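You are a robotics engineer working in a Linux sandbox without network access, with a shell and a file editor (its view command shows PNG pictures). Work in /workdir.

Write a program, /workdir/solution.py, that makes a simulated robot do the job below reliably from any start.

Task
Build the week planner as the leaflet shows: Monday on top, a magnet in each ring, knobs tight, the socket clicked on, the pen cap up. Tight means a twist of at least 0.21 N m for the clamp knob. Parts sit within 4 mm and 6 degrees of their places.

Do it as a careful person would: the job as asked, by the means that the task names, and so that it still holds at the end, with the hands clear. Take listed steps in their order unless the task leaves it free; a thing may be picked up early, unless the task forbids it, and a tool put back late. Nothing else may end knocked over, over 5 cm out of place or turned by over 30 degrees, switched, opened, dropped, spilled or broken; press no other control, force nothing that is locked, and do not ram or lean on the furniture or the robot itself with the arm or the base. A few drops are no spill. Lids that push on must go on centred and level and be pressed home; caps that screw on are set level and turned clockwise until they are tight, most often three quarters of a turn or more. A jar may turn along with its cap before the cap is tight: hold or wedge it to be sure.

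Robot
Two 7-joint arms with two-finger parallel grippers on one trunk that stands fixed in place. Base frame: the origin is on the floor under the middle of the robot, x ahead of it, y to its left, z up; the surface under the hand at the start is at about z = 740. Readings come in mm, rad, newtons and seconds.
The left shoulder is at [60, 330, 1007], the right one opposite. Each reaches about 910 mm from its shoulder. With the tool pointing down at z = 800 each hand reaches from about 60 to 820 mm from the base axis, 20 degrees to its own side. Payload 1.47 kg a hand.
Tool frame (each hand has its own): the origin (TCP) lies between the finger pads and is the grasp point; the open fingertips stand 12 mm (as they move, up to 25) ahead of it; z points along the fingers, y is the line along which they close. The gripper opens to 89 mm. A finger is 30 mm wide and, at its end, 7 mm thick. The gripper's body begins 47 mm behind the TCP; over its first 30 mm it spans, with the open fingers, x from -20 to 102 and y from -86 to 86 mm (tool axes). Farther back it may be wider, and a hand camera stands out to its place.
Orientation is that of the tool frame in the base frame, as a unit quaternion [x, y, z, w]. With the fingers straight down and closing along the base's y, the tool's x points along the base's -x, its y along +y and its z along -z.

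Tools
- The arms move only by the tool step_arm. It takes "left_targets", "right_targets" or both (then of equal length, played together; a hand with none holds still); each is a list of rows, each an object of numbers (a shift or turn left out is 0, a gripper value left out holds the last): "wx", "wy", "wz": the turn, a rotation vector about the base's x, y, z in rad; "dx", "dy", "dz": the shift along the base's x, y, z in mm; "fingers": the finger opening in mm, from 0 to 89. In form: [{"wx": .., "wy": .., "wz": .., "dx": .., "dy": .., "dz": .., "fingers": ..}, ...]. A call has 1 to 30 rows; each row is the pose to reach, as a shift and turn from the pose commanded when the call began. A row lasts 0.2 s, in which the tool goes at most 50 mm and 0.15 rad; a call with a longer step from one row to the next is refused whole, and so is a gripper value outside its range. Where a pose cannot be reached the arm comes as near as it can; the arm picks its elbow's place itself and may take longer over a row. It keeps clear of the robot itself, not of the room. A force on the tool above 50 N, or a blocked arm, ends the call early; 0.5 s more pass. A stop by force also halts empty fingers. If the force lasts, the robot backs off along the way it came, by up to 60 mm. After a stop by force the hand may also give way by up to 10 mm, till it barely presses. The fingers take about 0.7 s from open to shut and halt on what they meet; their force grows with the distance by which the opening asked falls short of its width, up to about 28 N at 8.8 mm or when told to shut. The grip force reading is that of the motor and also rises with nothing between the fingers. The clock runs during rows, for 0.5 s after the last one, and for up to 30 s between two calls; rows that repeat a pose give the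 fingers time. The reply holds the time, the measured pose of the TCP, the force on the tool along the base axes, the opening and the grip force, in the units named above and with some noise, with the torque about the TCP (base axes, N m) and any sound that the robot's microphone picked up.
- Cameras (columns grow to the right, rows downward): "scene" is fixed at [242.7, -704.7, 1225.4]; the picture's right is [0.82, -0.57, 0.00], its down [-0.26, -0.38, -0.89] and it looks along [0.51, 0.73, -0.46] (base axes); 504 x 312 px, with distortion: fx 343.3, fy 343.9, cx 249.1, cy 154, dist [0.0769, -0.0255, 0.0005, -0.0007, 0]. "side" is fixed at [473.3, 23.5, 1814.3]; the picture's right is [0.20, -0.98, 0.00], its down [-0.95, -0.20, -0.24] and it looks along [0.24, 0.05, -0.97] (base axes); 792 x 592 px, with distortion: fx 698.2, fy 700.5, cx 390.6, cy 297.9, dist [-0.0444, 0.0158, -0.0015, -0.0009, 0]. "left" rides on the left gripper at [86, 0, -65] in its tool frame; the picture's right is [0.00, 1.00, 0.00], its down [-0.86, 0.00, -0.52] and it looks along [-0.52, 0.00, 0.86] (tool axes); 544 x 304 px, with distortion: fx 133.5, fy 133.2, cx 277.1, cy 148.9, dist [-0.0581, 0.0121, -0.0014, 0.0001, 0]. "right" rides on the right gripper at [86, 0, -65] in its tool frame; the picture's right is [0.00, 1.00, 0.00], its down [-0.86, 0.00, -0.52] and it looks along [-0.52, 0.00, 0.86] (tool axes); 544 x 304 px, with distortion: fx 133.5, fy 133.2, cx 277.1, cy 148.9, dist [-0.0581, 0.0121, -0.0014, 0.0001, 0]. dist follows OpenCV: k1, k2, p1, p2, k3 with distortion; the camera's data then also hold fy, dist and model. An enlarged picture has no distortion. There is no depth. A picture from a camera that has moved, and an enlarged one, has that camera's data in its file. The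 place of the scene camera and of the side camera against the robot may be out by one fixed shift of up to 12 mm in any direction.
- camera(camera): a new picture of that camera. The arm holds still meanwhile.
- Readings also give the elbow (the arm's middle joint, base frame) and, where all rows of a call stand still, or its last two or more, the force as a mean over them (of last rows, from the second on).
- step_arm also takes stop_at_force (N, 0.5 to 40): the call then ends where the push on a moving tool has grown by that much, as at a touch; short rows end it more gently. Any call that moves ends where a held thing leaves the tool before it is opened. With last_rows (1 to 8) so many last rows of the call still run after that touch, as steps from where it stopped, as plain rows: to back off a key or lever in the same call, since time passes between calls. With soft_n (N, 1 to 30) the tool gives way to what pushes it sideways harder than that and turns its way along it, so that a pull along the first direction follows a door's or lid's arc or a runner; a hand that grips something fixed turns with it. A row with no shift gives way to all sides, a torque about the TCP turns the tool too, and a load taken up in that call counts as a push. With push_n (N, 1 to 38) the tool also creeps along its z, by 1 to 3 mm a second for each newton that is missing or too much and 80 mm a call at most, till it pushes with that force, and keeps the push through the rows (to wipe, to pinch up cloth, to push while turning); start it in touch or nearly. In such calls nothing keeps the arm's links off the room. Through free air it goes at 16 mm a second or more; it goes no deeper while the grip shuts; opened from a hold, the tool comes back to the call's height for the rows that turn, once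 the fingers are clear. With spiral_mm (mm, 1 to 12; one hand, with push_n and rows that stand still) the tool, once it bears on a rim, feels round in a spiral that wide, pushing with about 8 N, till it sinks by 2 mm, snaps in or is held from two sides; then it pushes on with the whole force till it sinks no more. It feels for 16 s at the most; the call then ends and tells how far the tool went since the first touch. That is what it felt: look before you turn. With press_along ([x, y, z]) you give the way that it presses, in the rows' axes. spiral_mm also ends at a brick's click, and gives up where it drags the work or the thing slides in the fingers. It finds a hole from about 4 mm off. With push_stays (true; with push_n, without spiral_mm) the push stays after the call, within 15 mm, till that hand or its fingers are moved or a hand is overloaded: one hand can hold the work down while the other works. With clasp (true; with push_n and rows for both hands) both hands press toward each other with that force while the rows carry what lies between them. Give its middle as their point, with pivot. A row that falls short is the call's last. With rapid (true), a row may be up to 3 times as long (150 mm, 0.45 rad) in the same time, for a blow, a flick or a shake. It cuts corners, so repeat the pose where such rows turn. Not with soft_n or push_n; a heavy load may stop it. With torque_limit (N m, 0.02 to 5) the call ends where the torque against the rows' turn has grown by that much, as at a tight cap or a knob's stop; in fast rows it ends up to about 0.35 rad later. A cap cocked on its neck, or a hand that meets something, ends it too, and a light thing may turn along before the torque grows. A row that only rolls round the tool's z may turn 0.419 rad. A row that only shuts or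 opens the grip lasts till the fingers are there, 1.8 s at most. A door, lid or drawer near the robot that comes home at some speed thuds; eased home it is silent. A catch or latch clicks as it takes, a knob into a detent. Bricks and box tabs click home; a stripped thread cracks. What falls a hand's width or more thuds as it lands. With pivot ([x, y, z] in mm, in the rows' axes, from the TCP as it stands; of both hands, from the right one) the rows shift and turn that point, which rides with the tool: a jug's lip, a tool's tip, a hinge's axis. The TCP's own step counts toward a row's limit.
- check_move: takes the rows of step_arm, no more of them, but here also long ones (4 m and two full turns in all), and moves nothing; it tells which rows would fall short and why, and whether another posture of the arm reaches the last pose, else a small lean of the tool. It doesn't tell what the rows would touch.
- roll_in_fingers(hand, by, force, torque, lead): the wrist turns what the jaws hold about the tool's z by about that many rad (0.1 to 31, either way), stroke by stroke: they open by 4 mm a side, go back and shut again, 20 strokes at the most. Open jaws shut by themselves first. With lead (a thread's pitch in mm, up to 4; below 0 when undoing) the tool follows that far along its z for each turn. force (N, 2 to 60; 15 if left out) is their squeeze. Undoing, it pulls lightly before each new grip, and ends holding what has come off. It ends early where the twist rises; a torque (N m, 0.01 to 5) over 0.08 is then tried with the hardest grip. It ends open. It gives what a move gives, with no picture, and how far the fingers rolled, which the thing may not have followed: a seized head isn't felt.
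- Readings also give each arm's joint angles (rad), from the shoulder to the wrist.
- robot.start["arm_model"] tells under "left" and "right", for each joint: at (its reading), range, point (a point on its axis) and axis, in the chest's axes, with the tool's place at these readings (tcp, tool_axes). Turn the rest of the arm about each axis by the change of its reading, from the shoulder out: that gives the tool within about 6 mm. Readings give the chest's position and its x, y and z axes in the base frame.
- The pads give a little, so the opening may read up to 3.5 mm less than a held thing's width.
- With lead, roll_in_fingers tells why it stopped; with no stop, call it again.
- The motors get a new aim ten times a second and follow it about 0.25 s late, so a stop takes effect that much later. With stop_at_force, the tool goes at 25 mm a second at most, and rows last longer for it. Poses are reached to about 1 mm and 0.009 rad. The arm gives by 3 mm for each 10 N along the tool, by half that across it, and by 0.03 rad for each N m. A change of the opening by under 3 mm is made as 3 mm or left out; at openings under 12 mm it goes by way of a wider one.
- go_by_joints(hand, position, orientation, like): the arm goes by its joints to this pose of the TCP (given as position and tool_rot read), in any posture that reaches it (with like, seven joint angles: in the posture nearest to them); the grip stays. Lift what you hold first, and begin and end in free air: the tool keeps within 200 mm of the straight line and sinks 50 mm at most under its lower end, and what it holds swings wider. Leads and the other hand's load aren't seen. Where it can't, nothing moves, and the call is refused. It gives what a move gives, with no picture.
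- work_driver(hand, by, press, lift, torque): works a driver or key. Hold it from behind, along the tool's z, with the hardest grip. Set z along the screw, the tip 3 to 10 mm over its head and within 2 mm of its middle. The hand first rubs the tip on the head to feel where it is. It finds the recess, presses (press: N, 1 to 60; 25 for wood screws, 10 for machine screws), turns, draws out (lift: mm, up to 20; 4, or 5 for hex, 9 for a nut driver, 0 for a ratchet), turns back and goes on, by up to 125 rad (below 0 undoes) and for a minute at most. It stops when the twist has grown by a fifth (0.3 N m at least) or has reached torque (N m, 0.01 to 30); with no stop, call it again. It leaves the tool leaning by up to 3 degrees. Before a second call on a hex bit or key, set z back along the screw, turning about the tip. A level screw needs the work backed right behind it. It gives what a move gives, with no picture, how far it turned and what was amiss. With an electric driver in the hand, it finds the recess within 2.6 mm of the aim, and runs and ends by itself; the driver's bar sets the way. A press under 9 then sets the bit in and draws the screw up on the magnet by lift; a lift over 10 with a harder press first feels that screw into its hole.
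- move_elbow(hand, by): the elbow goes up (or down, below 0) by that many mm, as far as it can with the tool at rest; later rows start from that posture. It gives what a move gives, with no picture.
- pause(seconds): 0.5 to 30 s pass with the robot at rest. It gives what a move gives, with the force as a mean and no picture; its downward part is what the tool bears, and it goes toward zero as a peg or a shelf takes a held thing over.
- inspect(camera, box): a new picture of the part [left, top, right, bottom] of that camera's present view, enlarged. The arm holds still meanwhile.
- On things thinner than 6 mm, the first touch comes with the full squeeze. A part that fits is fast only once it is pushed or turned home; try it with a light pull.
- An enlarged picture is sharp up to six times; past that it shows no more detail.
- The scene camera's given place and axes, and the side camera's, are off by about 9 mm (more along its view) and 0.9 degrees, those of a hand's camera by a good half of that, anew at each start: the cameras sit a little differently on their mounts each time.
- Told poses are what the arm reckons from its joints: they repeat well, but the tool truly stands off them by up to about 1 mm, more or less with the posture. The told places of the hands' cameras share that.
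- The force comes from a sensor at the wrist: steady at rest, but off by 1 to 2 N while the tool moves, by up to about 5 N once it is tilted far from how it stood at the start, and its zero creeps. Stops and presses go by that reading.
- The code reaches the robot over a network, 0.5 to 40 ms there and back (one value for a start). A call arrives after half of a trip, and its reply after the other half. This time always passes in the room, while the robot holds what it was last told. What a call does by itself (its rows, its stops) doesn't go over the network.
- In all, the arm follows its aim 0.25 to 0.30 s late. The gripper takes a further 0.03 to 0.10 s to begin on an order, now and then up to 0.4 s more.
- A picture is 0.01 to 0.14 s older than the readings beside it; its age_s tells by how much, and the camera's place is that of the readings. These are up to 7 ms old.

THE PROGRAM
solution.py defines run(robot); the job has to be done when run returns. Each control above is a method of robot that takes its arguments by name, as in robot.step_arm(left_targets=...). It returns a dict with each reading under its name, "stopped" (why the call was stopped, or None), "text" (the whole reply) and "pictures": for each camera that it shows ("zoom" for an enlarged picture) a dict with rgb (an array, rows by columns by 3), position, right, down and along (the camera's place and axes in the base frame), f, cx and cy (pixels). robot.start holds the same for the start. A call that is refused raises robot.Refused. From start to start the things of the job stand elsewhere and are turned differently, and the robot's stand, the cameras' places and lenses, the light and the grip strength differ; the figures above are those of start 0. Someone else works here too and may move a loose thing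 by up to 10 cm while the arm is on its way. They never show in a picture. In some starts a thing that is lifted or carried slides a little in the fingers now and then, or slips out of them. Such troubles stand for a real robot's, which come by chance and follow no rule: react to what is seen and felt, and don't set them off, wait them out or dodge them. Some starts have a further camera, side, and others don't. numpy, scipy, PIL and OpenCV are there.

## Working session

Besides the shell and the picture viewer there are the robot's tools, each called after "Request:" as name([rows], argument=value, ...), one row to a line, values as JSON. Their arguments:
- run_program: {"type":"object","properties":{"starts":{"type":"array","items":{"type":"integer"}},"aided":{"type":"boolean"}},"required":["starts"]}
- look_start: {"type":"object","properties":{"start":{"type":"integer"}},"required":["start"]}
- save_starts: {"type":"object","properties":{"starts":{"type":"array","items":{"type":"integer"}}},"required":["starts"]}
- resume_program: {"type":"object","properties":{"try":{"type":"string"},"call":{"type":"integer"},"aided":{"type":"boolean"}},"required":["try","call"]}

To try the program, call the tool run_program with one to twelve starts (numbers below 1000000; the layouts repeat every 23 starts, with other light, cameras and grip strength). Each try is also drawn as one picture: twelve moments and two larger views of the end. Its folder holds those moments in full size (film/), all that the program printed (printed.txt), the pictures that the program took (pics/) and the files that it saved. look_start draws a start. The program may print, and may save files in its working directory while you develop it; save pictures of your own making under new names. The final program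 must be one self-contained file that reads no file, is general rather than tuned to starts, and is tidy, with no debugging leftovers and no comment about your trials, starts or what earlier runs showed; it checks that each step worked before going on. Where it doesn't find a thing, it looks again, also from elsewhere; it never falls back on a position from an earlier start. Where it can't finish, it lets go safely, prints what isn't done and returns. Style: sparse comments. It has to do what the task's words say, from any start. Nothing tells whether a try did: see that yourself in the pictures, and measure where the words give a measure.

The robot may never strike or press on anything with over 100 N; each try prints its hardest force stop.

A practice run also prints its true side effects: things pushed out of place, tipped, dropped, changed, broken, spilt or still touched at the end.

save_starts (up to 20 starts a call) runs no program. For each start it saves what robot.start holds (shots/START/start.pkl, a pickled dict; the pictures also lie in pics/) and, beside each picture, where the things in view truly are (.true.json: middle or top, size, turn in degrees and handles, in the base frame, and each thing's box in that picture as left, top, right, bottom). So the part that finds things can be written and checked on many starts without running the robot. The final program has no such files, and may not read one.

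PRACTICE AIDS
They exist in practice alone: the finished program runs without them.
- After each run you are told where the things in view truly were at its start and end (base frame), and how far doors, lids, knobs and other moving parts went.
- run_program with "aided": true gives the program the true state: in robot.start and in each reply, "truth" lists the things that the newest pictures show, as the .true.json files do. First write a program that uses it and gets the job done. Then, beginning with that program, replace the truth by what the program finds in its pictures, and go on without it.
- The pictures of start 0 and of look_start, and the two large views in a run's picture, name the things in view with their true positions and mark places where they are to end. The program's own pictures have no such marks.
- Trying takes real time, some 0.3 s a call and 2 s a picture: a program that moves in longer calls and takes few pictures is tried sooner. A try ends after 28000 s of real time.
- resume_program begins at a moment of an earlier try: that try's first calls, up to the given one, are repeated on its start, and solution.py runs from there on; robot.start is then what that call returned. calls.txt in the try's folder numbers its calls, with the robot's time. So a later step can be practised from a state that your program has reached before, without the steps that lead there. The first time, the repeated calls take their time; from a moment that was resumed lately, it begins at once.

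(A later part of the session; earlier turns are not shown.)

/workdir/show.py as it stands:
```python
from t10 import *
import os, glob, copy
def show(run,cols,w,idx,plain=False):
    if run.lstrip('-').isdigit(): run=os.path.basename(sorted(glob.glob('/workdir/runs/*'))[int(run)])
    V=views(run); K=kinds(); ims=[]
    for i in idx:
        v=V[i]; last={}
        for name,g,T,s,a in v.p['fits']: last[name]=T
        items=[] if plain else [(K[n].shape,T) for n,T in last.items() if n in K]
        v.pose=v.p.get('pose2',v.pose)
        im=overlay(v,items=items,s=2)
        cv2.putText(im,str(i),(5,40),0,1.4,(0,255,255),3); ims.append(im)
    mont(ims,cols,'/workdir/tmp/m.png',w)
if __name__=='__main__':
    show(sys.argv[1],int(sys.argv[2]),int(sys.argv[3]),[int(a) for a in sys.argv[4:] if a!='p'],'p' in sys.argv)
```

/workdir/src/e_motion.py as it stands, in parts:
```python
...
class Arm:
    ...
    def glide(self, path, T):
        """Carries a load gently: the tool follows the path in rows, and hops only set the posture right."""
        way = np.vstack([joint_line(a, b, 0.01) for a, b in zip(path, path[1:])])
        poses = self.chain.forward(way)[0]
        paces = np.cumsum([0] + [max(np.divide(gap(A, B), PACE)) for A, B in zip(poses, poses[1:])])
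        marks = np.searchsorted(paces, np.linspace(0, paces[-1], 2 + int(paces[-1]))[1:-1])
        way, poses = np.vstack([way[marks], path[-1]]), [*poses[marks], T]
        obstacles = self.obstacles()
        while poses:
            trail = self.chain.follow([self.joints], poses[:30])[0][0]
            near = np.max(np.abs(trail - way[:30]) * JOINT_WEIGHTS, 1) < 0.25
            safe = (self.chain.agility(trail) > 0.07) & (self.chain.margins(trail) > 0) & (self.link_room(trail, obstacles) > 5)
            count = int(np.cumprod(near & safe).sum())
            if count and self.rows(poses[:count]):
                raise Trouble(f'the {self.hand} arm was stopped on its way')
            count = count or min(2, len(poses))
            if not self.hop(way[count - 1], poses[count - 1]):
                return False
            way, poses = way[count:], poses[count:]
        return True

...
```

Request:
run_program(starts=[1,5,13,4005,4008,4009,4010,4011,4013,4016,4017,4018], aided=true)

```text
start 1: the program ran to its end; ended at 4356 s after 3703 calls; force stops 0; side effects: none; picture: runs/076_start1/film.png
truly, at the start (base frame, mm): planner base middle [703.0, 21.0, 760.0], turned -62.0 degrees; grooved post middle [691.0, -155.0, 751.0], turned -90.0 degrees; grooved post middle [689.0, -228.0, 751.0], turned -89.0 degrees; head rail middle [645.0, -279.0, 750.0], turned 3.0 degrees; day strip middle [775.0, 368.0, 755.0], turned -89.0 degrees; pin magnet middle [528.0, 147.0, 751.0], turned -100.0 degrees; day strip middle [576.0, 314.0, 755.0], turned -66.0 degrees; pin magnet middle [524.0, 100.0, 751.0], turned -114.0 degrees; day strip middle [752.0, 355.0, 759.0], turned -90.0 degrees; pin magnet middle [536.0, 33.0, 751.0],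 turned -92.0 degrees; day strip middle [644.0, 355.0, 759.0], turned -90.0 degrees; pin magnet middle [542.0, -5.0, 751.0], turned -91.0 degrees; day strip middle [680.0, 355.0, 759.0], turned -90.0 degrees; pin magnet middle [521.0, -87.0, 751.0], turned -92.0 degrees; planner pen middle [825.0, 320.0, 751.0], turned -180.0 degrees; mini eraser middle [886.0, -358.0, 753.0], turned -17.0 degrees
truly, at the end (base frame, mm): planner base middle [725.0, 17.0, 760.0], turned -90.0 degrees; grooved post middle [746.0, -98.0, 856.0], turned 90.0 degrees; grooved post middle [744.0, 132.0, 856.0], turned -90.0 degrees; head rail middle [745.0, 17.0, 944.0], turned 90.0 degrees; day strip middle [744.0, 16.0, 795.0], turned -90.0 degrees; pin magnet middle [730.0, 54.0, 827.0], turned -90.0 degrees; day strip middle [745.0, 16.0, 825.0], turned -90.0 degrees; pin magnet middle [731.0, -54.0, 853.0], turned -90.0 degrees; day strip middle [745.0, 16.0, 855.0], turned -90.0 degrees; pin magnet middle [730.0, -18.0, 797.0], turned -90.0 degrees; day strip middle [745.0, 16.0, 885.0], turned -90.0 degrees; pin magnet middle [730.0, -18.0, 916.0], turned -90.0 degrees; day strip middle [745.0, 17.0, 915.0], turned -90.0 degrees; pin magnet middle [730.0, 18.0, 885.0], turned -89.0 degrees; planner pen middle [690.0, -96.0, 835.0], turned -61.0 degrees; mini eraser middle [694.0, 77.0, 761.0], turned 90.0 degrees
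The week planner is built.

start 5: the program ran to its end; ended at 2093 s after 1571 calls; force stops 0; side effects: none; picture: runs/076_start5/film.png
truly, at the start (base frame, mm): planner base middle [692.0, 45.0, 760.0], turned -93.0 degrees; grooved post middle [622.0, -154.0, 751.0], turned -86.0 degrees; grooved post middle [617.0, -217.0, 751.0], turned -94.0 degrees; head rail middle [706.0, -267.0, 750.0], turned -1.0 degrees; day strip middle [782.0, 381.0, 755.0], turned -93.0 degrees; pin magnet middle [542.0, 154.0, 751.0], turned -105.0 degrees; day strip middle [547.0, 319.0, 755.0], turned -104.0 degrees; pin magnet middle [590.0, 140.0, 751.0], turned -82.0 degrees; day strip middle [752.0, 355.0, 759.0], turned -90.0 degrees; pin magnet middle [530.0, 87.0, 751.0], turned -68.0 degrees; day strip middle [625.0, 362.0, 759.0], turned -88.0 degrees; pin magnet middle [550.0, 8.0, 751.0], turned -127.0 degrees; day strip middle [689.0, 338.0, 759.0], turned -84.0 degrees; pin magnet middle [520.0, -87.0, 751.0], turned -58.0 degrees; planner pen middle [825.0, 320.0, 751.0], turned -180.0 degrees; mini eraser middle [905.0, -245.0, 753.0], turned 2.0 degrees
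truly, at the end (base frame, mm): planner base middle [721.0, 15.0, 760.0], turned -86.0 degrees; grooved post middle [749.0, -99.0, 856.0], turned 94.0 degrees; grooved post middle [732.0, 131.0, 856.0], turned -86.0 degrees; head rail middle [740.0, 15.0, 944.0], turned 94.0 degrees; day strip middle [741.0, 16.0, 795.0], turned -86.0 degrees; pin magnet middle [724.0, 51.0, 827.0], turned -86.0 degrees; day strip middle [741.0, 15.0, 825.0], turned -86.0 degrees; pin magnet middle [729.0, -20.0, 797.0], turned 94.0 degrees; day strip middle [741.0, 16.0, 855.0], turned -86.0 degrees; pin magnet middle [726.0, 15.0, 884.0], turned -86.0 degrees; day strip middle [741.0, 16.0, 885.0], turned -86.0 degrees; pin magnet middle [728.0, -20.0, 915.0], turned -85.0 degrees; day strip middle [740.0, 16.0, 915.0], turned -86.0 degrees; pin magnet middle [732.0, -56.0, 857.0], turned -86.0 degrees; planner pen middle [692.0, -101.0, 835.0], turned -26.0 degrees; mini eraser middle [686.0, 72.0, 761.0], turned 94.0 degrees
The week planner is built.

start 13: the program ran to its end; ended at 2859 s after 2239 calls; force stops 0; side effects: none; picture: runs/076_start13/film.png
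truly, at the start (base frame, mm): planner base middle [715.0, 34.0, 760.0], turned -76.0 degrees; grooved post middle [727.0, -156.0, 751.0], turned -95.0 degrees; grooved post middle [692.0, -228.0, 751.0], turned -88.0 degrees; head rail middle [688.0, -289.0, 750.0], turned -2.0 degrees; day strip middle [716.0, 355.0, 759.0], turned -90.0 degrees; pin magnet middle [519.0, 143.0, 751.0], turned -88.0 degrees; day strip middle [544.0, 294.0, 755.0], turned -71.0 degrees; pin magnet middle [587.0, 122.0, 751.0], turned -93.0 degrees; day strip middle [752.0, 355.0, 759.0], turned -90.0 degrees; pin magnet middle [525.0, 41.0, 751.0], turned -88.0 degrees; day strip middle [640.0, 379.0, 759.0], turned -96.0 degrees; pin magnet middle [594.0, -75.0, 751.0], turned -88.0 degrees; day strip middle [680.0, 355.0, 759.0], turned -90.0 degrees; pin magnet middle [516.0, -2.0, 751.0], turned -117.0 degrees; planner pen middle [825.0, 320.0, 751.0], turned -180.0 degrees; mini eraser middle [823.0, -379.0, 753.0], turned 27.0 degrees
truly, at the end (base frame, mm): planner base middle [721.0, 30.0, 760.0], turned -91.0 degrees; grooved post middle [739.0, -86.0, 856.0], turned 89.0 degrees; grooved post middle [743.0, 144.0, 856.0], turned -91.0 degrees; head rail middle [740.0, 29.0, 944.0], turned 89.0 degrees; day strip middle [740.0, 28.0, 795.0], turned -91.0 degrees; pin magnet middle [725.0, -5.0, 793.0], turned 89.0 degrees; day strip middle [740.0, 28.0, 825.0], turned -91.0 degrees; pin magnet middle [726.0, 66.0, 824.0], turned -91.0 degrees; day strip middle [740.0, 29.0, 855.0], turned -91.0 degrees; pin magnet middle [726.0, 29.0, 883.0], turned 88.0 degrees; day strip middle [740.0, 28.0, 885.0], turned -91.0 degrees; pin magnet middle [725.0, -41.0, 857.0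], turned -91.0 degrees; day strip middle [740.0, 28.0, 915.0], turned -91.0 degrees; pin magnet middle [725.0, -6.0, 917.0], turned -90.0 degrees; planner pen middle [824.0, 320.0, 751.0], turned -180.0 degrees; mini eraser middle [692.0, 90.0, 761.0], turned 89.0 degrees
Stopped, as the pen is not between the fingers. Not done: the pen, a last look at the magnets.

start 4005: the program ran to its end; ended at 1914 s after 1266 calls; force stops 0; side effects: none; picture: runs/076_start4005/film.png
truly, at the start (base frame, mm): planner base middle [717.0, 73.0, 760.0], turned -92.0 degrees; grooved post middle [635.0, -172.0, 751.0], turned -91.0 degrees; grooved post middle [637.0, -126.0, 751.0], turned -87.0 degrees; head rail middle [643.0, -276.0, 750.0], turned -4.0 degrees; day strip middle [716.0, 363.0, 759.0], turned -90.0 degrees; pin magnet middle [557.0, 162.0, 751.0], turned -54.0 degrees; day strip middle [569.0, 366.0, 755.0], turned -80.0 degrees; pin magnet middle [527.0, 92.0, 751.0], turned -57.0 degrees; day strip middle [785.0, 372.0, 743.0], turned -88.0 degrees; pin magnet middle [603.0, -2.0, 751.0], turned -85.0 degrees; day strip middle [635.0, 338.0, 759.0], turned -96.0 degrees; pin magnet middle [575.0, 111.0, 751.0], turned -97.0 degrees; day strip middle [680.0, 369.0, 759.0], turned -90.0 degrees; pin magnet middle [555.0, 38.0, 751.0], turned -87.0 degrees; planner pen middle [825.0, 320.0, 751.0], turned -180.0 degrees; mini eraser middle [882.0, -248.0, 753.0], turned 2.0 degrees
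truly, at the end (base frame, mm): planner base middle [619.0, 91.0, 760.0], turned -91.0 degrees; grooved post middle [641.0, 205.0, 856.0], turned -91.0 degrees; grooved post middle [637.0, -25.0, 856.0], turned 89.0 degrees; head rail middle [640.0, 91.0, 944.0], turned 89.0 degrees; day strip middle [639.0, 91.0, 795.0], turned -91.0 degrees; pin magnet middle [521.0, 300.0, 752.0], turned -53.0 degrees; day strip middle [639.0, 91.0, 825.0], turned -91.0 degrees; pin magnet middle [527.0, 92.0, 751.0], turned -57.0 degrees; day strip middle [639.0, 90.0, 855.0], turned -91.0 degrees; pin magnet middle [561.0, -219.0, 752.0], turned -85.0 degrees; day strip middle [639.0, 90.0, 885.0], turned -91.0 degrees; pin magnet middle [542.0, 240.0, 752.0], turned -82.0 degrees; day strip middle [639.0, 90.0, 915.0], turned -91.0 degrees; pin magnet middle [741.0, -220.0, 752.0], turned -117.0 degrees; planner pen middle [825.0, 320.0, 751.0], turned -180.0 degrees; mini eraser middle [882.0, -248.0, 753.0], turned 2.0 degrees
Stopped, as the knob is not where it was. Not done: the right knob, the left knob, finding the rings, pushing the planner back, the Monday magnet, the Tuesday magnet, the Wednesday magnet, the Thursday magnet, the Friday magnet, checking the magnets, the eraser, the socket, checking the magnets again, the pen, a last look at the magnets.

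start 4008: the program ran to its end; ended at 2018 s after 1529 calls; force stops 0; side effects: none; picture: runs/076_start4008/film.png
truly, at the start (base frame, mm): planner base middle [715.0, 41.0, 760.0], turned -112.0 degrees; grooved post middle [742.0, -152.0, 751.0], turned -89.0 degrees; grooved post middle [679.0, -207.0, 751.0], turned -92.0 degrees; head rail middle [748.0, -273.0, 750.0], turned 6.0 degrees; day strip middle [716.0, 355.0, 759.0], turned -90.0 degrees; pin magnet middle [541.0, 194.0, 751.0], turned -104.0 degrees; day strip middle [536.0, 356.0, 755.0], turned -81.0 degrees; pin magnet middle [575.0, 97.0, 751.0], turned -94.0 degrees; day strip middle [773.0, 363.0, 755.0], turned -91.0 degrees; pin magnet middle [513.0, 76.0, 751.0], turned -72.0 degrees; day strip middle [628.0, 345.0, 759.0], turned -92.0 degrees; pin magnet middle [570.0, 15.0, 751.0], turned -85.0 degrees; day strip middle [662.0, 341.0, 759.0], turned -88.0 degrees; pin magnet middle [540.0, -59.0, 751.0], turned -74.0 degrees; planner pen middle [825.0, 320.0, 751.0], turned -180.0 degrees; mini eraser middle [773.0, -349.0, 753.0], turned -16.0 degrees
truly, at the end (base frame, mm): planner base middle [720.0, 20.0, 760.0], turned -92.0 degrees; grooved post middle [736.0, -96.0, 856.0], turned 88.0 degrees; grooved post middle [744.0, 134.0, 856.0], turned -93.0 degrees; head rail middle [739.0, 19.0, 944.0], turned 88.0 degrees; day strip middle [740.0, 19.0, 795.0], turned -92.0 degrees; pin magnet middle [727.0, 58.0, 828.0], turned -92.0 degrees; day strip middle [740.0, 20.0, 825.0], turned -92.0 degrees; pin magnet middle [724.0, -15.0, 797.0], turned -92.0 degrees; day strip middle [740.0, 19.0, 855.0], turned -92.0 degrees; pin magnet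 middle [725.0, 21.0, 885.0], turned -92.0 degrees; day strip middle [739.0, 19.0, 885.0], turned -92.0 degrees; pin magnet middle [723.0, -50.0, 856.0], turned -92.0 degrees; day strip middle [739.0, 20.0, 915.0], turned -92.0 degrees; pin magnet middle [724.0, -14.0, 914.0], turned 88.0 degrees; planner pen middle [681.0, -91.0, 835.0], turned -63.0 degrees; mini eraser middle [692.0, 81.0, 761.0], turned -92.0 degrees
The week planner is built.

start 4009: the program ran to its end; ended at 2803 s after 2057 calls; force stops 0; side effects: none; picture: runs/076_start4009/film.png
truly, at the start (base frame, mm): planner base middle [699.0, 53.0, 760.0], turned -115.0 degrees; grooved post middle [714.0, -154.0, 751.0], turned -82.0 degrees; grooved post middle [696.0, -228.0, 751.0], turned -89.0 degrees; head rail middle [666.0, -284.0, 750.0], turned 4.0 degrees; day strip middle [729.0, 360.0, 759.0], turned -90.0 degrees; pin magnet middle [559.0, 146.0, 751.0], turned -70.0 degrees; day strip middle [553.0, 373.0, 755.0], turned -90.0 degrees; pin magnet middle [531.0, 94.0, 751.0], turned -107.0 degrees; day strip middle [787.0, 340.0, 743.0], turned -91.0 degrees; pin magnet middle [531.0, 46.0, 751.0], turned -88.0 degrees; day strip middle [573.0, 353.0, 743.0], turned -90.0 degrees; pin magnet middle [555.0, -9.0, 751.0], turned -87.0 degrees; day strip middle [671.0, 333.0, 759.0], turned -105.0 degrees; pin magnet middle [535.0, -97.0, 751.0], turned -76.0 degrees; planner pen middle [825.0, 320.0, 751.0], turned -180.0 degrees; mini eraser middle [879.0, -278.0, 753.0], turned -8.0 degrees
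truly, at the end (base frame, mm): planner base middle [716.0, 19.0, 760.0], turned -94.0 degrees; grooved post middle [729.0, -97.0, 856.0], turned 86.0 degrees; grooved post middle [743.0, 132.0, 856.0], turned -95.0 degrees; head rail middle [736.0, 17.0, 944.0], turned 86.0 degrees; day strip middle [736.0, 17.0, 795.0], turned -93.0 degrees; pin magnet middle [719.0, -16.0, 796.0], turned 87.0 degrees; day strip middle [736.0, 17.0, 825.0], turned -93.0 degrees; pin magnet middle [721.0, 20.0, 886.0], turned -94.0 degrees; day strip middle [736.0, 17.0, 855.0], turned -94.0 degrees; pin magnet middle [719.0, -17.0, 916.0], turned -93.0 degrees; day strip middle [736.0, 18.0, 885.0], turned -93.0 degrees; pin magnet middle [724.0, 56.0, 825.0], turned -93.0 degrees; day strip middle [736.0, 18.0, 915.0], turned -94.0 degrees; pin magnet middle [717.0, -53.0, 856.0], turned -94.0 degrees; planner pen middle [825.0, 320.0, 751.0], turned -180.0 degrees; mini eraser middle [690.0, 80.0, 761.0], turned 87.0 degrees
solution.py:1441: UserWarning: Optimal rotation is not uniquely or poorly defined for the given sets of vectors.
  R = Rotation.align_vectors([a.arm.side * Y, unit(np.array(ahead, float))],
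Stopped, as the socket has not clicked on. Not done: the socket, checking the magnets again, the pen, a last look at the magnets.

start 4010: the program ran to its end; ended at 2835 s after 2325 calls; force stops 0; side effects: none; picture: runs/076_start4010/film.png
truly, at the start (base frame, mm): planner base middle [712.0, 63.0, 760.0], turned -103.0 degrees; grooved post middle [620.0, -153.0, 751.0], turned -86.0 degrees; grooved post middle [701.0, -216.0, 751.0], turned -86.0 degrees; head rail middle [674.0, -272.0, 750.0], turned 0.0 degrees; day strip middle [716.0, 355.0, 759.0], turned -90.0 degrees; pin magnet middle [596.0, 131.0, 751.0], turned -82.0 degrees; day strip middle [556.0, 355.0, 755.0], turned -92.0 degrees; pin magnet middle [543.0, 140.0, 751.0], turned -94.0 degrees; day strip middle [859.0, 355.0, 755.0], turned -90.0 degrees; pin magnet middle [555.0, 70.0, 751.0], turned -84.0 degrees; day strip middle [520.0, 284.0, 755.0], turned -90.0 degrees; pin magnet middle [535.0, 16.0, 751.0], turned -63.0 degrees; day strip middle [642.0, 356.0, 759.0], turned -74.0 degrees; pin magnet middle [538.0, -41.0, 751.0], turned -76.0 degrees; planner pen middle [825.0, 320.0, 751.0], turned -180.0 degrees; mini eraser middle [867.0, -357.0, 753.0], turned 23.0 degrees
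truly, at the end (base frame, mm): planner base middle [720.0, 26.0, 760.0], turned -92.0 degrees; grooved post middle [735.0, -90.0, 856.0], turned 88.0 degrees; grooved post middle [744.0, 141.0, 856.0], turned -93.0 degrees; head rail middle [740.0, 25.0, 944.0], turned 88.0 degrees; day strip middle [739.0, 26.0, 795.0], turned -92.0 degrees; pin magnet middle [727.0, 64.0, 823.0], turned 88.0 degrees; day strip middle [740.0, 26.0, 825.0], turned -92.0 degrees; pin magnet middle [722.0, -45.0, 857.0], turned -92.0 degrees; day strip middle [740.0, 26.0, 855.0], turned -92.0 degrees; pin magnet middle [724.0, -8.0, 794.0], turned 88.0 degrees; day strip middle [739.0, 26.0, 885.0], turned -92.0 degrees; pin magnet middle [725.0, 28.0, 884.0], turned 87.0 degrees; day strip middle [739.0, 25.0, 915.0], turned -92.0 degrees; pin magnet middle [723.0, -10.0, 914.0], turned -92.0 degrees; planner pen middle [681.0, -84.0, 835.0], turned -62.0 degrees; mini eraser middle [692.0, 87.0, 761.0], turned 88.0 degrees
solution.py:1441: UserWarning: Optimal rotation is not uniquely or poorly defined for the given sets of vectors.
  R = Rotation.align_vectors([a.arm.side * Y, unit(np.array(ahead, float))],
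The week planner is built.

start 4011: the program ran to its end; ended at 2125 s after 1587 calls; force stops 0; side effects: none; picture: runs/076_start4011/film.png
truly, at the start (base frame, mm): planner base middle [791.0, 38.0, 760.0], turned -88.0 degrees; grooved post middle [670.0, -137.0, 751.0], turned -85.0 degrees; grooved post middle [682.0, -205.0, 751.0], turned -98.0 degrees; head rail middle [751.0, -281.0, 750.0], turned 1.0 degrees; day strip middle [716.0, 355.0, 759.0], turned -90.0 degrees; pin magnet middle [682.0, 169.0, 751.0], turned -111.0 degrees; day strip middle [544.0, 331.0, 755.0], turned -88.0 degrees; pin magnet middle [674.0, 1.0, 751.0], turned -64.0 degrees; day strip middle [773.0, 369.0, 755.0], turned -91.0 degrees; pin magnet middle [519.0, 61.0, 751.0], turned -61.0 degrees; day strip middle [623.0, 358.0, 759.0], turned -92.0 degrees; pin magnet middle [554.0, 13.0, 751.0], turned -117.0 degrees; day strip middle [680.0, 355.0, 759.0], turned -90.0 degrees; pin magnet middle [663.0, 63.0, 751.0], turned -57.0 degrees; planner pen middle [825.0, 320.0, 751.0], turned -180.0 degrees; mini eraser middle [829.0, -356.0, 753.0], turned 10.0 degrees
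truly, at the end (base frame, mm): planner base middle [717.0, 34.0, 760.0], turned -88.0 degrees; grooved post middle [741.0, -80.0, 856.0], turned 91.0 degrees; grooved post middle [733.0, 150.0, 856.0], turned -89.0 degrees; head rail middle [737.0, 34.0, 944.0], turned 92.0 degrees; day strip middle [738.0, 35.0, 795.0], turned -88.0 degrees; pin magnet middle [724.0, -1.0, 797.0], turned 92.0 degrees; day strip middle [738.0, 36.0, 825.0], turned -88.0 degrees; pin magnet middle [726.0, -37.0, 856.0], turned 92.0 degrees; day strip middle [737.0, 35.0, 855.0], turned -88.0 degrees; pin magnet middle [724.0, -2.0, 917.0], turned -88.0 degrees; day strip middle [737.0, 35.0, 885.0], turned -88.0 degrees; pin magnet middle [723.0, 36.0, 885.0], turned -87.0 degrees; day strip middle [737.0, 35.0, 915.0], turned -88.0 degrees; pin magnet middle [722.0, 72.0, 825.0], turned -88.0 degrees; planner pen middle [683.0, -79.0, 835.0], turned -27.0 degrees; mini eraser middle [685.0, 93.0, 761.0], turned 92.0 degrees
The week planner is built.

start 4013: the program ran to its end; ended at 2815 s after 2369 calls; force stops 0; side effects: none; picture: runs/076_start4013/film.png
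truly, at the start (base frame, mm): planner base middle [700.0, 74.0, 760.0], turned -112.0 degrees; grooved post middle [689.0, -129.0, 751.0], turned -95.0 degrees; grooved post middle [614.0, -200.0, 751.0], turned -100.0 degrees; head rail middle [709.0, -272.0, 750.0], turned 5.0 degrees; day strip middle [716.0, 355.0, 759.0], turned -90.0 degrees; pin magnet middle [534.0, 180.0, 751.0], turned -75.0 degrees; day strip middle [577.0, 353.0, 755.0], turned -94.0 degrees; pin magnet middle [552.0, 124.0, 751.0], turned -112.0 degrees; day strip middle [788.0, 362.0, 755.0], turned -86.0 degrees; pin magnet middle [517.0, 62.0, 751.0], turned -90.0 degrees; day strip middle [644.0, 355.0, 759.0], turned -90.0 degrees; pin magnet middle [544.0, 17.0, 751.0], turned -112.0 degrees; day strip middle [680.0, 355.0, 759.0], turned -90.0 degrees; pin magnet middle [514.0, -58.0, 751.0], turned -98.0 degrees; planner pen middle [825.0, 320.0, 751.0], turned -180.0 degrees; mini eraser middle [804.0, -356.0, 753.0], turned 35.0 degrees
truly, at the end (base frame, mm): planner base middle [722.0, 60.0, 760.0], turned -91.0 degrees; grooved post middle [739.0, -55.0, 856.0], turned 89.0 degrees; grooved post middle [745.0, 175.0, 856.0], turned -92.0 degrees; head rail middle [742.0, 59.0, 944.0], turned 89.0 degrees; day strip middle [742.0, 60.0, 795.0], turned -91.0 degrees; pin magnet middle [727.0, 62.0, 883.0], turned 87.0 degrees; day strip middle [742.0, 60.0, 825.0], turned -91.0 degrees; pin magnet middle [728.0, 98.0, 825.0], turned -91.0 degrees; day strip middle [742.0, 59.0, 855.0], turned -91.0 degrees; pin magnet middle [726.0, 26.0, 917.0], turned 89.0 degrees; day strip middle [742.0, 59.0, 885.0], turned -91.0 degrees; pin magnet middle [726.0, 25.0, 796.0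], turned 89.0 degrees; day strip middle [741.0, 59.0, 915.0], turned -91.0 degrees; pin magnet middle [726.0, -11.0, 855.0], turned 89.0 degrees; planner pen middle [684.0, -51.0, 835.0], turned -62.0 degrees; mini eraser middle [693.0, 121.0, 761.0], turned 88.0 degrees
The week planner is built.

start 4016: the program ran to its end; ended at 2149 s after 1681 calls; force stops 0; side effects: none; picture: runs/076_start4016/film.png
truly, at the start (base frame, mm): planner base middle [748.0, 31.0, 760.0], turned -105.0 degrees; grooved post middle [719.0, -170.0, 751.0], turned -92.0 degrees; grooved post middle [753.0, -218.0, 751.0], turned -88.0 degrees; head rail middle [700.0, -272.0, 750.0], turned 2.0 degrees; day strip middle [729.0, 356.0, 759.0], turned -90.0 degrees; pin magnet middle [603.0, 171.0, 751.0], turned -81.0 degrees; day strip middle [573.0, 326.0, 755.0], turned -96.0 degrees; pin magnet middle [623.0, 55.0, 751.0], turned -108.0 degrees; day strip middle [781.0, 393.0, 755.0], turned -88.0 degrees; pin magnet middle [552.0, 89.0, 751.0], turned -116.0 degrees; day strip middle [637.0, 354.0, 759.0], turned -96.0 degrees; pin magnet middle [606.0, -69.0, 751.0], turned -62.0 degrees; day strip middle [680.0, 355.0, 759.0], turned -90.0 degrees; pin magnet middle [535.0, -62.0, 751.0], turned -102.0 degrees; planner pen middle [825.0, 320.0, 751.0], turned -180.0 degrees; mini eraser middle [779.0, -375.0, 753.0], turned -3.0 degrees
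truly, at the end (base frame, mm): planner base middle [716.0, 0.0, 760.0], turned -92.0 degrees; grooved post middle [731.0, -116.0, 856.0], turned 87.0 degrees; grooved post middle [740.0, 114.0, 856.0], turned -93.0 degrees; head rail middle [735.0, -2.0, 944.0], turned 88.0 degrees; day strip middle [736.0, -1.0, 795.0], turned -92.0 degrees; pin magnet middle [723.0, 37.0, 826.0], turned -92.0 degrees; day strip middle [736.0, -2.0, 825.0], turned -92.0 degrees; pin magnet middle [720.0, -36.0, 797.0], turned 88.0 degrees; day strip middle [736.0, -1.0, 855.0], turned -92.0 degrees; pin magnet middle [721.0, 1.0, 886.0], turned -92.0 degrees; day strip middle [736.0, 0.0, 885.0], turned -92.0 degrees; pin magnet middle [718.0, -71.0, 856.0], turned -92.0 degrees; day strip middle [735.0, 0.0, 915.0], turned -92.0 degrees; pin magnet middle [719.0, -37.0, 915.0], turned 81.0 degrees; planner pen middle [676.0, -111.0, 835.0], turned -63.0 degrees; mini eraser middle [688.0, 61.0, 761.0], turned 87.0 degrees
The week planner is built.

start 4017: the program ran to its end; ended at 1870 s after 1365 calls; force stops 0; side effects: none; picture: runs/076_start4017/film.png
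truly, at the start (base frame, mm): planner base middle [692.0, 75.0, 760.0], turned -79.0 degrees; grooved post middle [612.0, -155.0, 751.0], turned -80.0 degrees; grooved post middle [750.0, -226.0, 751.0], turned -89.0 degrees; head rail middle [660.0, -275.0, 750.0], turned 4.0 degrees; day strip middle [716.0, 355.0, 759.0], turned -90.0 degrees; pin magnet middle [567.0, 199.0, 751.0], turned -72.0 degrees; day strip middle [556.0, 358.0, 755.0], turned -70.0 degrees; pin magnet middle [514.0, 53.0, 751.0], turned -81.0 degrees; day strip middle [859.0, 265.0, 755.0], turned -89.0 degrees; pin magnet middle [558.0, 48.0, 751.0], turned -90.0 degrees; day strip middle [626.0, 372.0, 759.0], turned -87.0 degrees; pin magnet middle [536.0, 0.0, 751.0], turned -80.0 degrees; day strip middle [680.0, 355.0, 759.0], turned -90.0 degrees; pin magnet middle [510.0, -73.0, 751.0], turned -87.0 degrees; planner pen middle [825.0, 320.0, 751.0], turned -180.0 degrees; mini eraser middle [781.0, -349.0, 753.0], turned -2.0 degrees
truly, at the end (base frame, mm): planner base middle [725.0, 35.0, 760.0], turned -89.0 degrees; grooved post middle [748.0, -79.0, 856.0], turned 91.0 degrees; grooved post middle [743.0, 150.0, 856.0], turned -89.0 degrees; head rail middle [746.0, 35.0, 944.0], turned 91.0 degrees; day strip middle [745.0, 36.0, 795.0], turned -89.0 degrees; pin magnet middle [730.0, 73.0, 826.0], turned -89.0 degrees; day strip middle [745.0, 36.0, 825.0], turned -89.0 degrees; pin magnet middle [731.0, 36.0, 885.0], turned 92.0 degrees; day strip middle [745.0, 35.0, 855.0], turned -89.0 degrees; pin magnet middle [732.0, 1.0, 797.0], turned -104.0 degrees; day strip middle [745.0, 36.0, 885.0], turned -89.0 degrees; pin magnet middle [731.0, 1.0, 914.0],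 turned 91.0 degrees; day strip middle [745.0, 36.0, 915.0], turned -89.0 degrees; pin magnet middle [732.0, -36.0, 857.0], turned -89.0 degrees; planner pen middle [692.0, -79.0, 835.0], turned -60.0 degrees; mini eraser middle [693.0, 94.0, 761.0], turned 91.0 degrees
The week planner is built.

start 4018: the program ran to its end; ended at 1849 s after 1326 calls; force stops 0; side effects: none; picture: runs/076_start4018/film.png
truly, at the start (base frame, mm): planner base middle [721.0, 75.0, 760.0], turned -76.0 degrees; grooved post middle [740.0, -115.0, 751.0], turned -85.0 degrees; grooved post middle [615.0, -215.0, 751.0], turned -93.0 degrees; head rail middle [696.0, -272.0, 750.0], turned -2.0 degrees; day strip middle [788.0, 375.0, 755.0], turned -93.0 degrees; pin magnet middle [537.0, 165.0, 751.0], turned -98.0 degrees; day strip middle [578.0, 382.0, 755.0], turned -101.0 degrees; pin magnet middle [531.0, 100.0, 751.0], turned -81.0 degrees; day strip middle [752.0, 355.0, 759.0], turned -90.0 degrees; pin magnet middle [532.0, 57.0, 751.0], turned -99.0 degrees; day strip middle [644.0, 355.0, 759.0], turned -90.0 degrees; pin magnet middle [554.0, -21.0, 751.0], turned -102.0 degrees; day strip middle [680.0, 355.0, 759.0], turned -90.0 degrees; pin magnet middle [581.0, -129.0, 751.0], turned -113.0 degrees; planner pen middle [825.0, 320.0, 751.0], turned -180.0 degrees; mini eraser middle [836.0, -363.0, 753.0], turned 19.0 degrees
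truly, at the end (base frame, mm): planner base middle [724.0, 62.0, 760.0], turned -92.0 degrees; grooved post middle [740.0, -54.0, 856.0], turned 87.0 degrees; grooved post middle [749.0, 176.0, 856.0], turned -93.0 degrees; head rail middle [744.0, 61.0, 944.0], turned 88.0 degrees; day strip middle [745.0, 61.0, 795.0], turned -92.0 degrees; pin magnet middle [732.0, 99.0, 825.0], turned -92.0 degrees; day strip middle [745.0, 62.0, 825.0], turned -92.0 degrees; pin magnet middle [730.0, 63.0, 885.0], turned -92.0 degrees; day strip middle [744.0, 62.0, 855.0], turned -92.0 degrees; pin magnet middle [728.0, 27.0, 916.0], turned -92.0 degrees; day strip middle [744.0, 62.0, 885.0], turned -92.0 degrees; pin magnet middle [729.0, 27.0, 797.0], turned 88.0 degrees; day strip middle [744.0, 61.0, 915.0], turned -92.0 degrees; pin magnet middle [727.0, -8.0, 856.0], turned -92.0 degrees; planner pen middle [685.0, -48.0, 835.0], turned -62.0 degrees; mini eraser middle [696.0, 123.0, 761.0], turned 88.0 degrees
The week planner is built.
```

```bash
cd /workdir; for r in runs/076*; do echo -n "${r#runs/076_start}: "; grep TROUBLE $r/dev.txt | sed 's/TROUBLE //; s/the //g; s/was stopped on its way/slip/; s/is not where it was/gone/' | head -14 | tr '\n' ';' | cut -c1-420; done; sed -n '/STEP 23/,$p' runs/076_start13/dev.txt | head -42 | cut -c1-210
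```

```text
1: [137] post gone;[253] left arm slip;[402] left arm slip;[941] knob does not go in;[1096] magnet gone;[1209] right arm slip;[2106] right arm slip;[2148] right arm slip;[3218] right arm slip;
13: [97] post lies another way round;[116] post lies another way round;[866] magnet gone;[1900] pen is not between fingers;[1941] pen is not between fingers;[1983] pen is not between fingers;[2022] something is in way of pen;[2063] pen is not between fingers;[2106] pen is not between fingers;[2149] pen is not between fingers;[2193] pen is not between fingers;[2234] pen is not between fingers;
4005: [433] base gone;[731] knob gone;[811] knob gone;[893] knob gone;[943] knob gone;[991] knob gone;[1042] knob gone;[1091] knob gone;[1213] knob gone;[1261] knob gone;
4008: [746] magnet is not between fingers;
4009: [165] post lies another way round;[183] post lies another way round;[204] something is in way of post;[1485] right arm slip;[1527] right arm slip;[1570] right arm slip;[1645] socket is upside down;[1798] socket is upside down;[1881] socket is upside down;[1882] right arm slip;[1936] socket has not clicked on;[1995] socket has not clicked on;[2052] socket has not clicked on;
4010: [1148] magnet gone;
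4011: [40] magnet is not between fingers;[217] post lies another way round;
4013: [705] magnet gone;[2142] eraser is not between fingers;
4016: [1316] left arm slip;
4017: [920] magnet gone;
4018: [104] post lies another way round;[136] post lies another way round;[231] post lies another way round;[781] magnet gone;
5: [153] post lies another way round;[401] Tuesday strip has slipped out;[402] left arm slip;[734] magnet gone;[1191] left arm slip;[1227] right arm slip;
[1889] STEP 23 the pen t 2272 real 2721
[1889] TAKE pen left c8.6 h[-23.   0.  82.] o36 [816 303 773] z[ 0.26 -0.   -0.97] x[-0. -1. -0.] -> [668 -67 849] z[ 0.69 -0.72 -0.01] x[-0. -0.  1.]
[1895]   see pen [265] q 0.43 s 0.43 n 201 mm 0.00 d [3.9  3.22 1.34] [ 0.12 -0.   -0.4 ]
[1900] TROUBLE the pen is not between the fingers
[1929] EXAMINE pen True [825. 320. 754.] up [ 0.97 -0.26 -0.  ] moved [ 3. 15.] q [0.33] [272, 273, 274] true[ 0.3  0.5 -2.5] y-180 t90 mm 0.01 18s
[1929] found 266 271 19.0 pen [825 320 751]
[1929] TAKE pen left c9.0 h[-23.   0.  67.] o29 [819 319 773] z[ 0.26 -0.   -0.97] x[-0. -1. -0.] -> [668 -67 834] z[ 0.69 -0.72 -0.01] x[-0. -0.  1.]
[1936]   see pen [275] q 0.46 s 0.46 n 200 mm 0.00 d [0.49 1.11 1.13] [0.01 0.   0.02]
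[1941] TROUBLE the pen is not between the fingers
[1971] EXAMINE pen True [825. 319. 755.] up [ 1.  0. -0.] moved [4. 0.] q [0.34] [282, 283, 284] true[ 0.4  0.5 -3.9] y-180 t90 mm 0.03 18s
[1971] found 276 281 19.1 pen [825 319 751]
[1971] TAKE pen left c10.6 h[23.  0. 82.] o29 [818 304 773] z[ 0.26 -0.   -0.97] x[-0. -1. -0.] -> [668 -67 849] z[ 0.69 -0.72 -0.01] x[-0. -0.  1.]
[1978]   see pen [285] q 0.44 s 0.44 n 201 mm 0.00 d [1.03 2.18 0.76] [ 0.07 -0.    0.22]
[1983] TROUBLE the pen is not between the fingers
[2014] EXAMINE pen True [824. 319. 757.] up [-0.5   0.87 -0.01] moved [  6. 120.] q [0.48] [292, 293, 294] true[ 0.2  0.8 -5.5] y-180 t90 mm 0.00 20s
[2014] found 286 291 21.1 pen [824 319 757]
[2014] TAKE pen left c9.3 h[22.  0. 67.] o21 [813 319 776] z[ 0.5   0.   -0.87] x[-0. -1. -0.] -> [669 -68 834] z[ 0.69 -0.72 -0.01] x[-0. -0.  1.]
[2019]   see pen [295] q 0.56 s 0.56 n 199 mm 0.01 d [ 0.84 -1.6  -1.55] [-0.14  0.   -0.42]
[2022] TROUBLE something is in the way of the pen
[2051] EXAMINE pen True [825. 319. 752.] up [ 0.  1. -0.] moved [ 1. 90.] q [0.34] [302, 303, 304] true[-0.8  1.  -0.6] y-180 t90 mm 0.02 18s
[2051] found 296 301 19.6 pen [825 319 751]
[2051] TAKE pen left c12.7 h[23.  0. 82.] o29 [819 304 773] z[ 0.26 -0.   -0.97] x[-0. -1. -0.] -> [668 -67 849] z[ 0.69 -0.72 -0.01] x[-0. -0.  1.]
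[2058]   see pen [305] q 0.45 s 0.45 n 201 mm 0.00 d [0.98 2.3  0.98] [0.06 0.   0.36]
[2063] TROUBLE the pen is not between the fingers
[2094] EXAMINE pen True [824. 319. 756.] up [ 0.87 -0.5  -0.  ] moved [ 6. 30.] q [0.38] [312, 313, 314] true[-0.1  0.7 -5.4] y-180 t90 mm 0.07 17s
[2094] found 306 311 18.5 pen [824 319 756]
[2094] TAKE pen left c11.5 h[22.  0. 67.] o21 [813 319 775] z[ 0.5  -0.   -0.87] x[-0. -1. -0.] -> [669 -68 834] z[ 0.69 -0.72 -0.01] x[-0. -0.  1.]
[2101]   see pen [315] q 0.56 s 0.56 n 199 mm 0.01 d [ 0.56 -1.99 -0.99] [-0.06  0.   -0.2 ]
[2106] TROUBLE the pen is not between the fingers
[2137] EXAMINE pen True [826. 319. 753.] up [-0.5  -0.87 -0.  ] moved [  2. 120.] q [0.34] [322, 323, 324] true[-0.6  1.  -1.9] y-180 t90 mm 0.01 18s
[2137] found 316 321 18.6 pen [826 319 751]
[2137] TAKE pen left c14.8 h[23.  0. 82.] o24 [819 304 773] z[ 0.26 -0.   -0.97] x[-0. -1. -0.] -> [668 -67 849] z[ 0.69 -0.72 -0.01] x[-0. -0.  1.]
[2144]   see pen [325] q 0.45 s 0.45 n 201 mm 0.00 d [0.96 2.42 0.95] [0.04 0.   0.4 ]
[2149] TROUBLE the pen is not between the fingers
[2181] EXAMINE pen True [826. 317. 748.] up [ 1.  0. -0.] moved [3. 0.] q [0.36] [332, 333, 334] true[-1.9  2.6  3. ] y-180 t90 mm 0.27 19s
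[2181] found 326 331 20.6 pen [826 317 751]
[2181] TAKE pen left c16.8 h[-23.   0.  82.] o24 [820 302 773] z[ 0.26 -0.   -0.97] x[-0. -1. -0.] -> [668 -67 849] z[ 0.69 -0.72 -0.01] x[-0. -0.  1.]
[2188]   see pen [335] q 0.43 s 0.43 n 201 mm 0.00 d [-0.58  4.14  0.85] [0.05 0.   0.3 ]
[2193] TROUBLE the pen is not between the fingers
[2223] EXAMINE pen True [825. 319. 752.] up [ 1.  0. -0.] moved [2. 0.] q [0.34] [342, 343, 344] true[-0.6  1.  -0.6] y-180 t90 mm 0.01 19s
[2223] found 336 341 20.1 pen [825 319 751]
[2223] TAKE pen left c15.2 h[23.  0. 67.] o29 [818 319 773] z[ 0.26 -0.   -0.97] x[-0. -1. -0.] -> [668 -67 834] z[ 0.69 -0.72 -0.01] x[-0. -0.  1.]
```

```bash
cd /workdir && python3 show.py 076_start13 2 800 265 275 285 295; sed -n 1895,1902p runs/076_start13/calls.txt | cut -c1-250; for r in runs/076* runs/075*; do sed -n '/STEP 2[23] the pen/,$p' $r/dev.txt | grep -m3 -E "TAKE pen|see pen|held" | sed -E 's/ -> .*//; s/ n [0-9]+ mm/ /' | tr '\n' ' ' | cut -c1-220; sed -n '/STEP 2[23] the pen/,$p' $r/dev.txt | grep -m1 "held"; done
```

```text
1895 2293.8 s inspect
1896 2295.0 s step_arm
1897 2297.0 s step_arm
1898 2302.7 s step_arm
1899 2304.2 s step_arm
1900 2305.5 s step_arm
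1901 2307.0 s go_by_joints
1902 2308.7 s go_by_joints
[3634] TAKE pen left c9.8 h[-22.   0.  67.] o21 [820 319 772] z[ 0.26  0.01 -0.97] x[ 0. -1.  0.] [3640]   see pen [503] q 0.45 s 0.45  0.00 d [-0.38  0.18  0.04] [ 0.04  0.   -1.02] [3644]   see pen [504] q 0.44 s 0.44 
[3646]   held 15.6 true[-0.1  0.1  0.5] y180 t90
[1889] TAKE pen left c8.6 h[-23.   0.  82.] o36 [816 303 773] z[ 0.26 -0.   -0.97] x[-0. -1. -0.] [1895]   see pen [265] q 0.43 s 0.43  0.00 d [3.9  3.22 1.34] [ 0.12 -0.   -0.4 ] [1929] TAKE pen left c9.0 h[-23.   0.  6
[1461] TAKE pen left c8.5 h[-22.   0.  67.] o21 [818 320 772] z[ 0.26  0.   -0.97] x[ 0. -1.  0.] [1467]   see pen [204] q 0.40 s 0.40  0.00 d [ 0.93 -0.62 -0.68] [-0.02  0.    0.06] [1471]   see pen [205] q 0.37 s 0.37 
[1473]   held 15.6 true[0.7 1.7 0.8] y180 t90
[2259] TAKE pen left c8.8 h[23.  0. 67.] o36 [820 322 773] z[ 0.26  0.   -0.97] x[ 0. -1. -0.] [2265]   see pen [298] q 0.48 s 0.48  0.00 d [-0.66 -1.13  0.01] [-0.03  0.    0.18] [2269]   see pen [299] q 0.48 s 0.48  0.
[2271]   held 15.6 true[-0.2 -0.5  0.3] y-179 t90
[1527] TAKE pen left c8.1 h[-23.   0.  82.] o36 [819 305 773] z[ 0.26  0.   -0.97] x[ 0. -1.  0.] [1533]   see pen [233] q 0.41 s 0.41  0.00 d [ 0.15  0.44 -1.49] [-0.14 -0.   -0.03] [1537]   see pen [234] q 0.39 s 0.39 
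[1539]   held 15.6 true[ 0.3 -1.  -0.4] y0 t90
[2302] TAKE pen left c10.0 h[-23.   0.  67.] o36 [819 321 773] z[ 0.26  0.   -0.97] x[ 0. -1.  0.] [2308]   see pen [306] q 0.47 s 0.47  0.00 d [-0.19  0.91 -1.04] [-0.09 -0.    0.11] [2312]   see pen [307] q 0.45 s 0.45
[2314]   held 15.7 true[-0.1 -2.2 -0.9] y-179 t90
[1615] TAKE pen left c8.8 h[23.  0. 82.] o36 [820 305 773] z[ 0.26 -0.   -0.97] x[-0. -1. -0.] [1621]   see pen [229] q 0.44 s 0.44  0.00 d [-0.57  1.85 -1.06] [-0.07  0.    0.3 ] [1625]   see pen [230] q 0.43 s 0.43  0.
[1627]   held 15.5 true[ 0.1 -1.5  0.5] y178 t90
[1302] TAKE pen left c9.5 h[-22.   0.  67.] o21 [821 320 772] z[ 0.26  0.   -0.97] x[ 0. -1.  0.] [1308]   see pen [182] q 0.44 s 0.44  0.00 d [-1.65 -0.87 -0.09] [0.   0.   0.34] [1312]   see pen [183] q 0.38 s 0.38  0.
[1314]   held 15.7 true[-0.5  2.  -0.5] y-179 t90
[1258] TAKE pen left c8.3 h[23.  0. 67.] o36 [820 319 773] z[ 0.26  0.   -0.97] x[ 0. -1. -0.] [1265]   see pen [198] q 0.47 s 0.47  0.01 d [-0.68 -0.21  0.24] [ 0.01  0.   -0.14] [1269]   see pen [199] q 0.46 s 0.46  0.
[1271]   held 15.5 true[-0.3  0.9  0.1] y-167 t90
[1501] TAKE pen left c8.2 h[-22.   0.  82.] o21 [825 306 772] z[ 0.26  0.   -0.97] x[ 0. -1. -0.] [1506]   see pen [234] q 0.45 s 0.45  0.01 d [-5.48 -2.22 -1.12] [-0.09 -0.    0.32] [1510]   see pen [235] q 0.32 s 0.32 
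[1512]   held 15.7 true[ 0.9  0.3 -1.8] y-176 t90
[2061] TAKE pen left c9.5 h[-23.   0.  82.] o29 [819 305 772] z[ 0.26  0.   -0.97] x[ 0. -1.  0.] [2069]   see pen [329] q 0.46 s 0.46  0.00 d [ 0.32  2.33 -0.46] [-0.04  0.   -0.08] [2073]   see pen [330] q 0.40 s 0.40 
[2075]   held 15.6 true[-0.5 -2.3  0.7] y-178 t90
[1895] TAKE pen left c8.1 h[23.  0. 67.] o29 [819 320 772] z[ 0.26 -0.   -0.97] x[-0. -1.  0.] [1903]   see pen [256] q 0.45 s 0.45  0.00 d [0.67 1.78 0.23] [-0.05 -0.    0.44] [1907]   see pen [257] q 0.44 s 0.44  0.00 
[1909]   held 15.6 true[ 0.1 -0.7  1.4] y-176 t90
[1351] TAKE pen left c7.8 h[-23.   0.  67.] o29 [822 319 772] z[ 0.26  0.   -0.97] x[ 0. -1.  0.] [1359]   see pen [199] q 0.48 s 0.48  0.00 d [-2.04  3.24 -0.78] [-0.12 -0.    0.07] [1363]   see pen [200] q 0.47 s 0.47 
[1365]   held 15.7 true[-0.9 -2.4  1. ] y174 t90
[1411] TAKE pen left c8.2 h[-23.   0.  82.] o29 [817 303 772] z[ 0.26 -0.   -0.97] x[-0. -1. -0.] [1418]   see pen [202] q 0.36 s 0.36  1.00 d [ 3.32 -1.11  0.4 ] [ 0.01 -0.    0.01] [1418]   see pen [202] q 0.42 s 0.42 
[1410] TAKE pen left c8.2 h[23.  0. 82.] o29 [819 305 772] z[ 0.26 -0.   -0.97] x[-0. -1.  0.] [1417]   see pen [218] q 0.44 s 0.44  0.00 d [-0.91  1.85 -0.6 ] [-0.07 -0.    0.39] [1421]   see pen [219] q 0.40 s 0.40  0.
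[1423]   held 15.6 true[ 0.4 -1.9  1. ] y-177 t90
[1356] TAKE pen left c9.4 h[23.  0. 67.] o29 [819 320 772] z[ 0.26  0.   -0.97] x[ 0. -1.  0.] [1364]   see pen [206] q 0.51 s 0.51  0.00 d [-0.    0.43  0.6 ] [0.1  0.   0.05] [1368]   see pen [207] q 0.50 s 0.50  0.01 
[1370]   held 15.5 true[0.2 0.3 1.2] y-174 t90
[1509] TAKE pen left c10.0 h[-23.   0.  67.] o29 [820 321 772] z[ 0.26 -0.   -0.97] x[-0. -1. -0.] [1519]   see pen [223] q 0.46 s 0.46  0.00 d [-0.39  0.99 -0.03] [-0.09 -0.    0.41] [1523]   see pen [224] q 0.45 s 0.45
[1525]   held 15.6 true[-1.1 -2.4  1.7] y-168 t90
[1470] TAKE pen left c9.4 h[-23.   0.  67.] o29 [819 320 772] z[ 0.26 -0.   -0.97] x[-0. -1. -0.] [1477]   see pen [228] q 0.50 s 0.50  0.00 d [0.48 1.97 0.03] [-0.07 -0.    0.46] [1481]   see pen [229] q 0.50 s 0.50  0.
[1483]   held 15.6 true[-0.6 -1.4  1.9] y-172 t90
[1324] TAKE pen left c8.6 h[23.  0. 67.] o29 [818 320 772] z[ 0.26 -0.   -0.97] x[-0. -1.  0.] [1335]   see pen [217] q 0.46 s 0.46  0.00 d [ 1.27  1.38 -0.26] [-0.07 -0.    0.63] [1339]   see pen [218] q 0.44 s 0.44  0.
[1341]   held 15.6 true[ 0.6 -1.9  0.4] y-7 t90
[1463] TAKE pen left c8.2 h[-23.   0.  82.] o29 [819 305 772] z[ 0.26  0.   -0.97] x[ 0. -1.  0.] [1470]   see pen [211] q 0.47 s 0.47  0.00 d [ 0.31  1.1  -0.89] [-0.09  0.   -0.32] [1474]   see pen [212] q 0.45 s 0.45 
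[1476]   held 15.7 true[-0.1 -1.2  1.4] y180 t90
[1652] TAKE pen left c8.2 h[-23.   0.  82.] o29 [819 305 772] z[ 0.26  0.   -0.97] x[ 0. -1.  0.] [1659]   see pen [227] q 0.44 s 0.44  0.00 d [-0.55  0.16  0.44] [ 0.03  0.   -0.06] [1663]   see pen [228] q 0.39 s 0.39 
[1665]   held 15.5 true[ 0.  -0.2  0.1] y-170 t90
```

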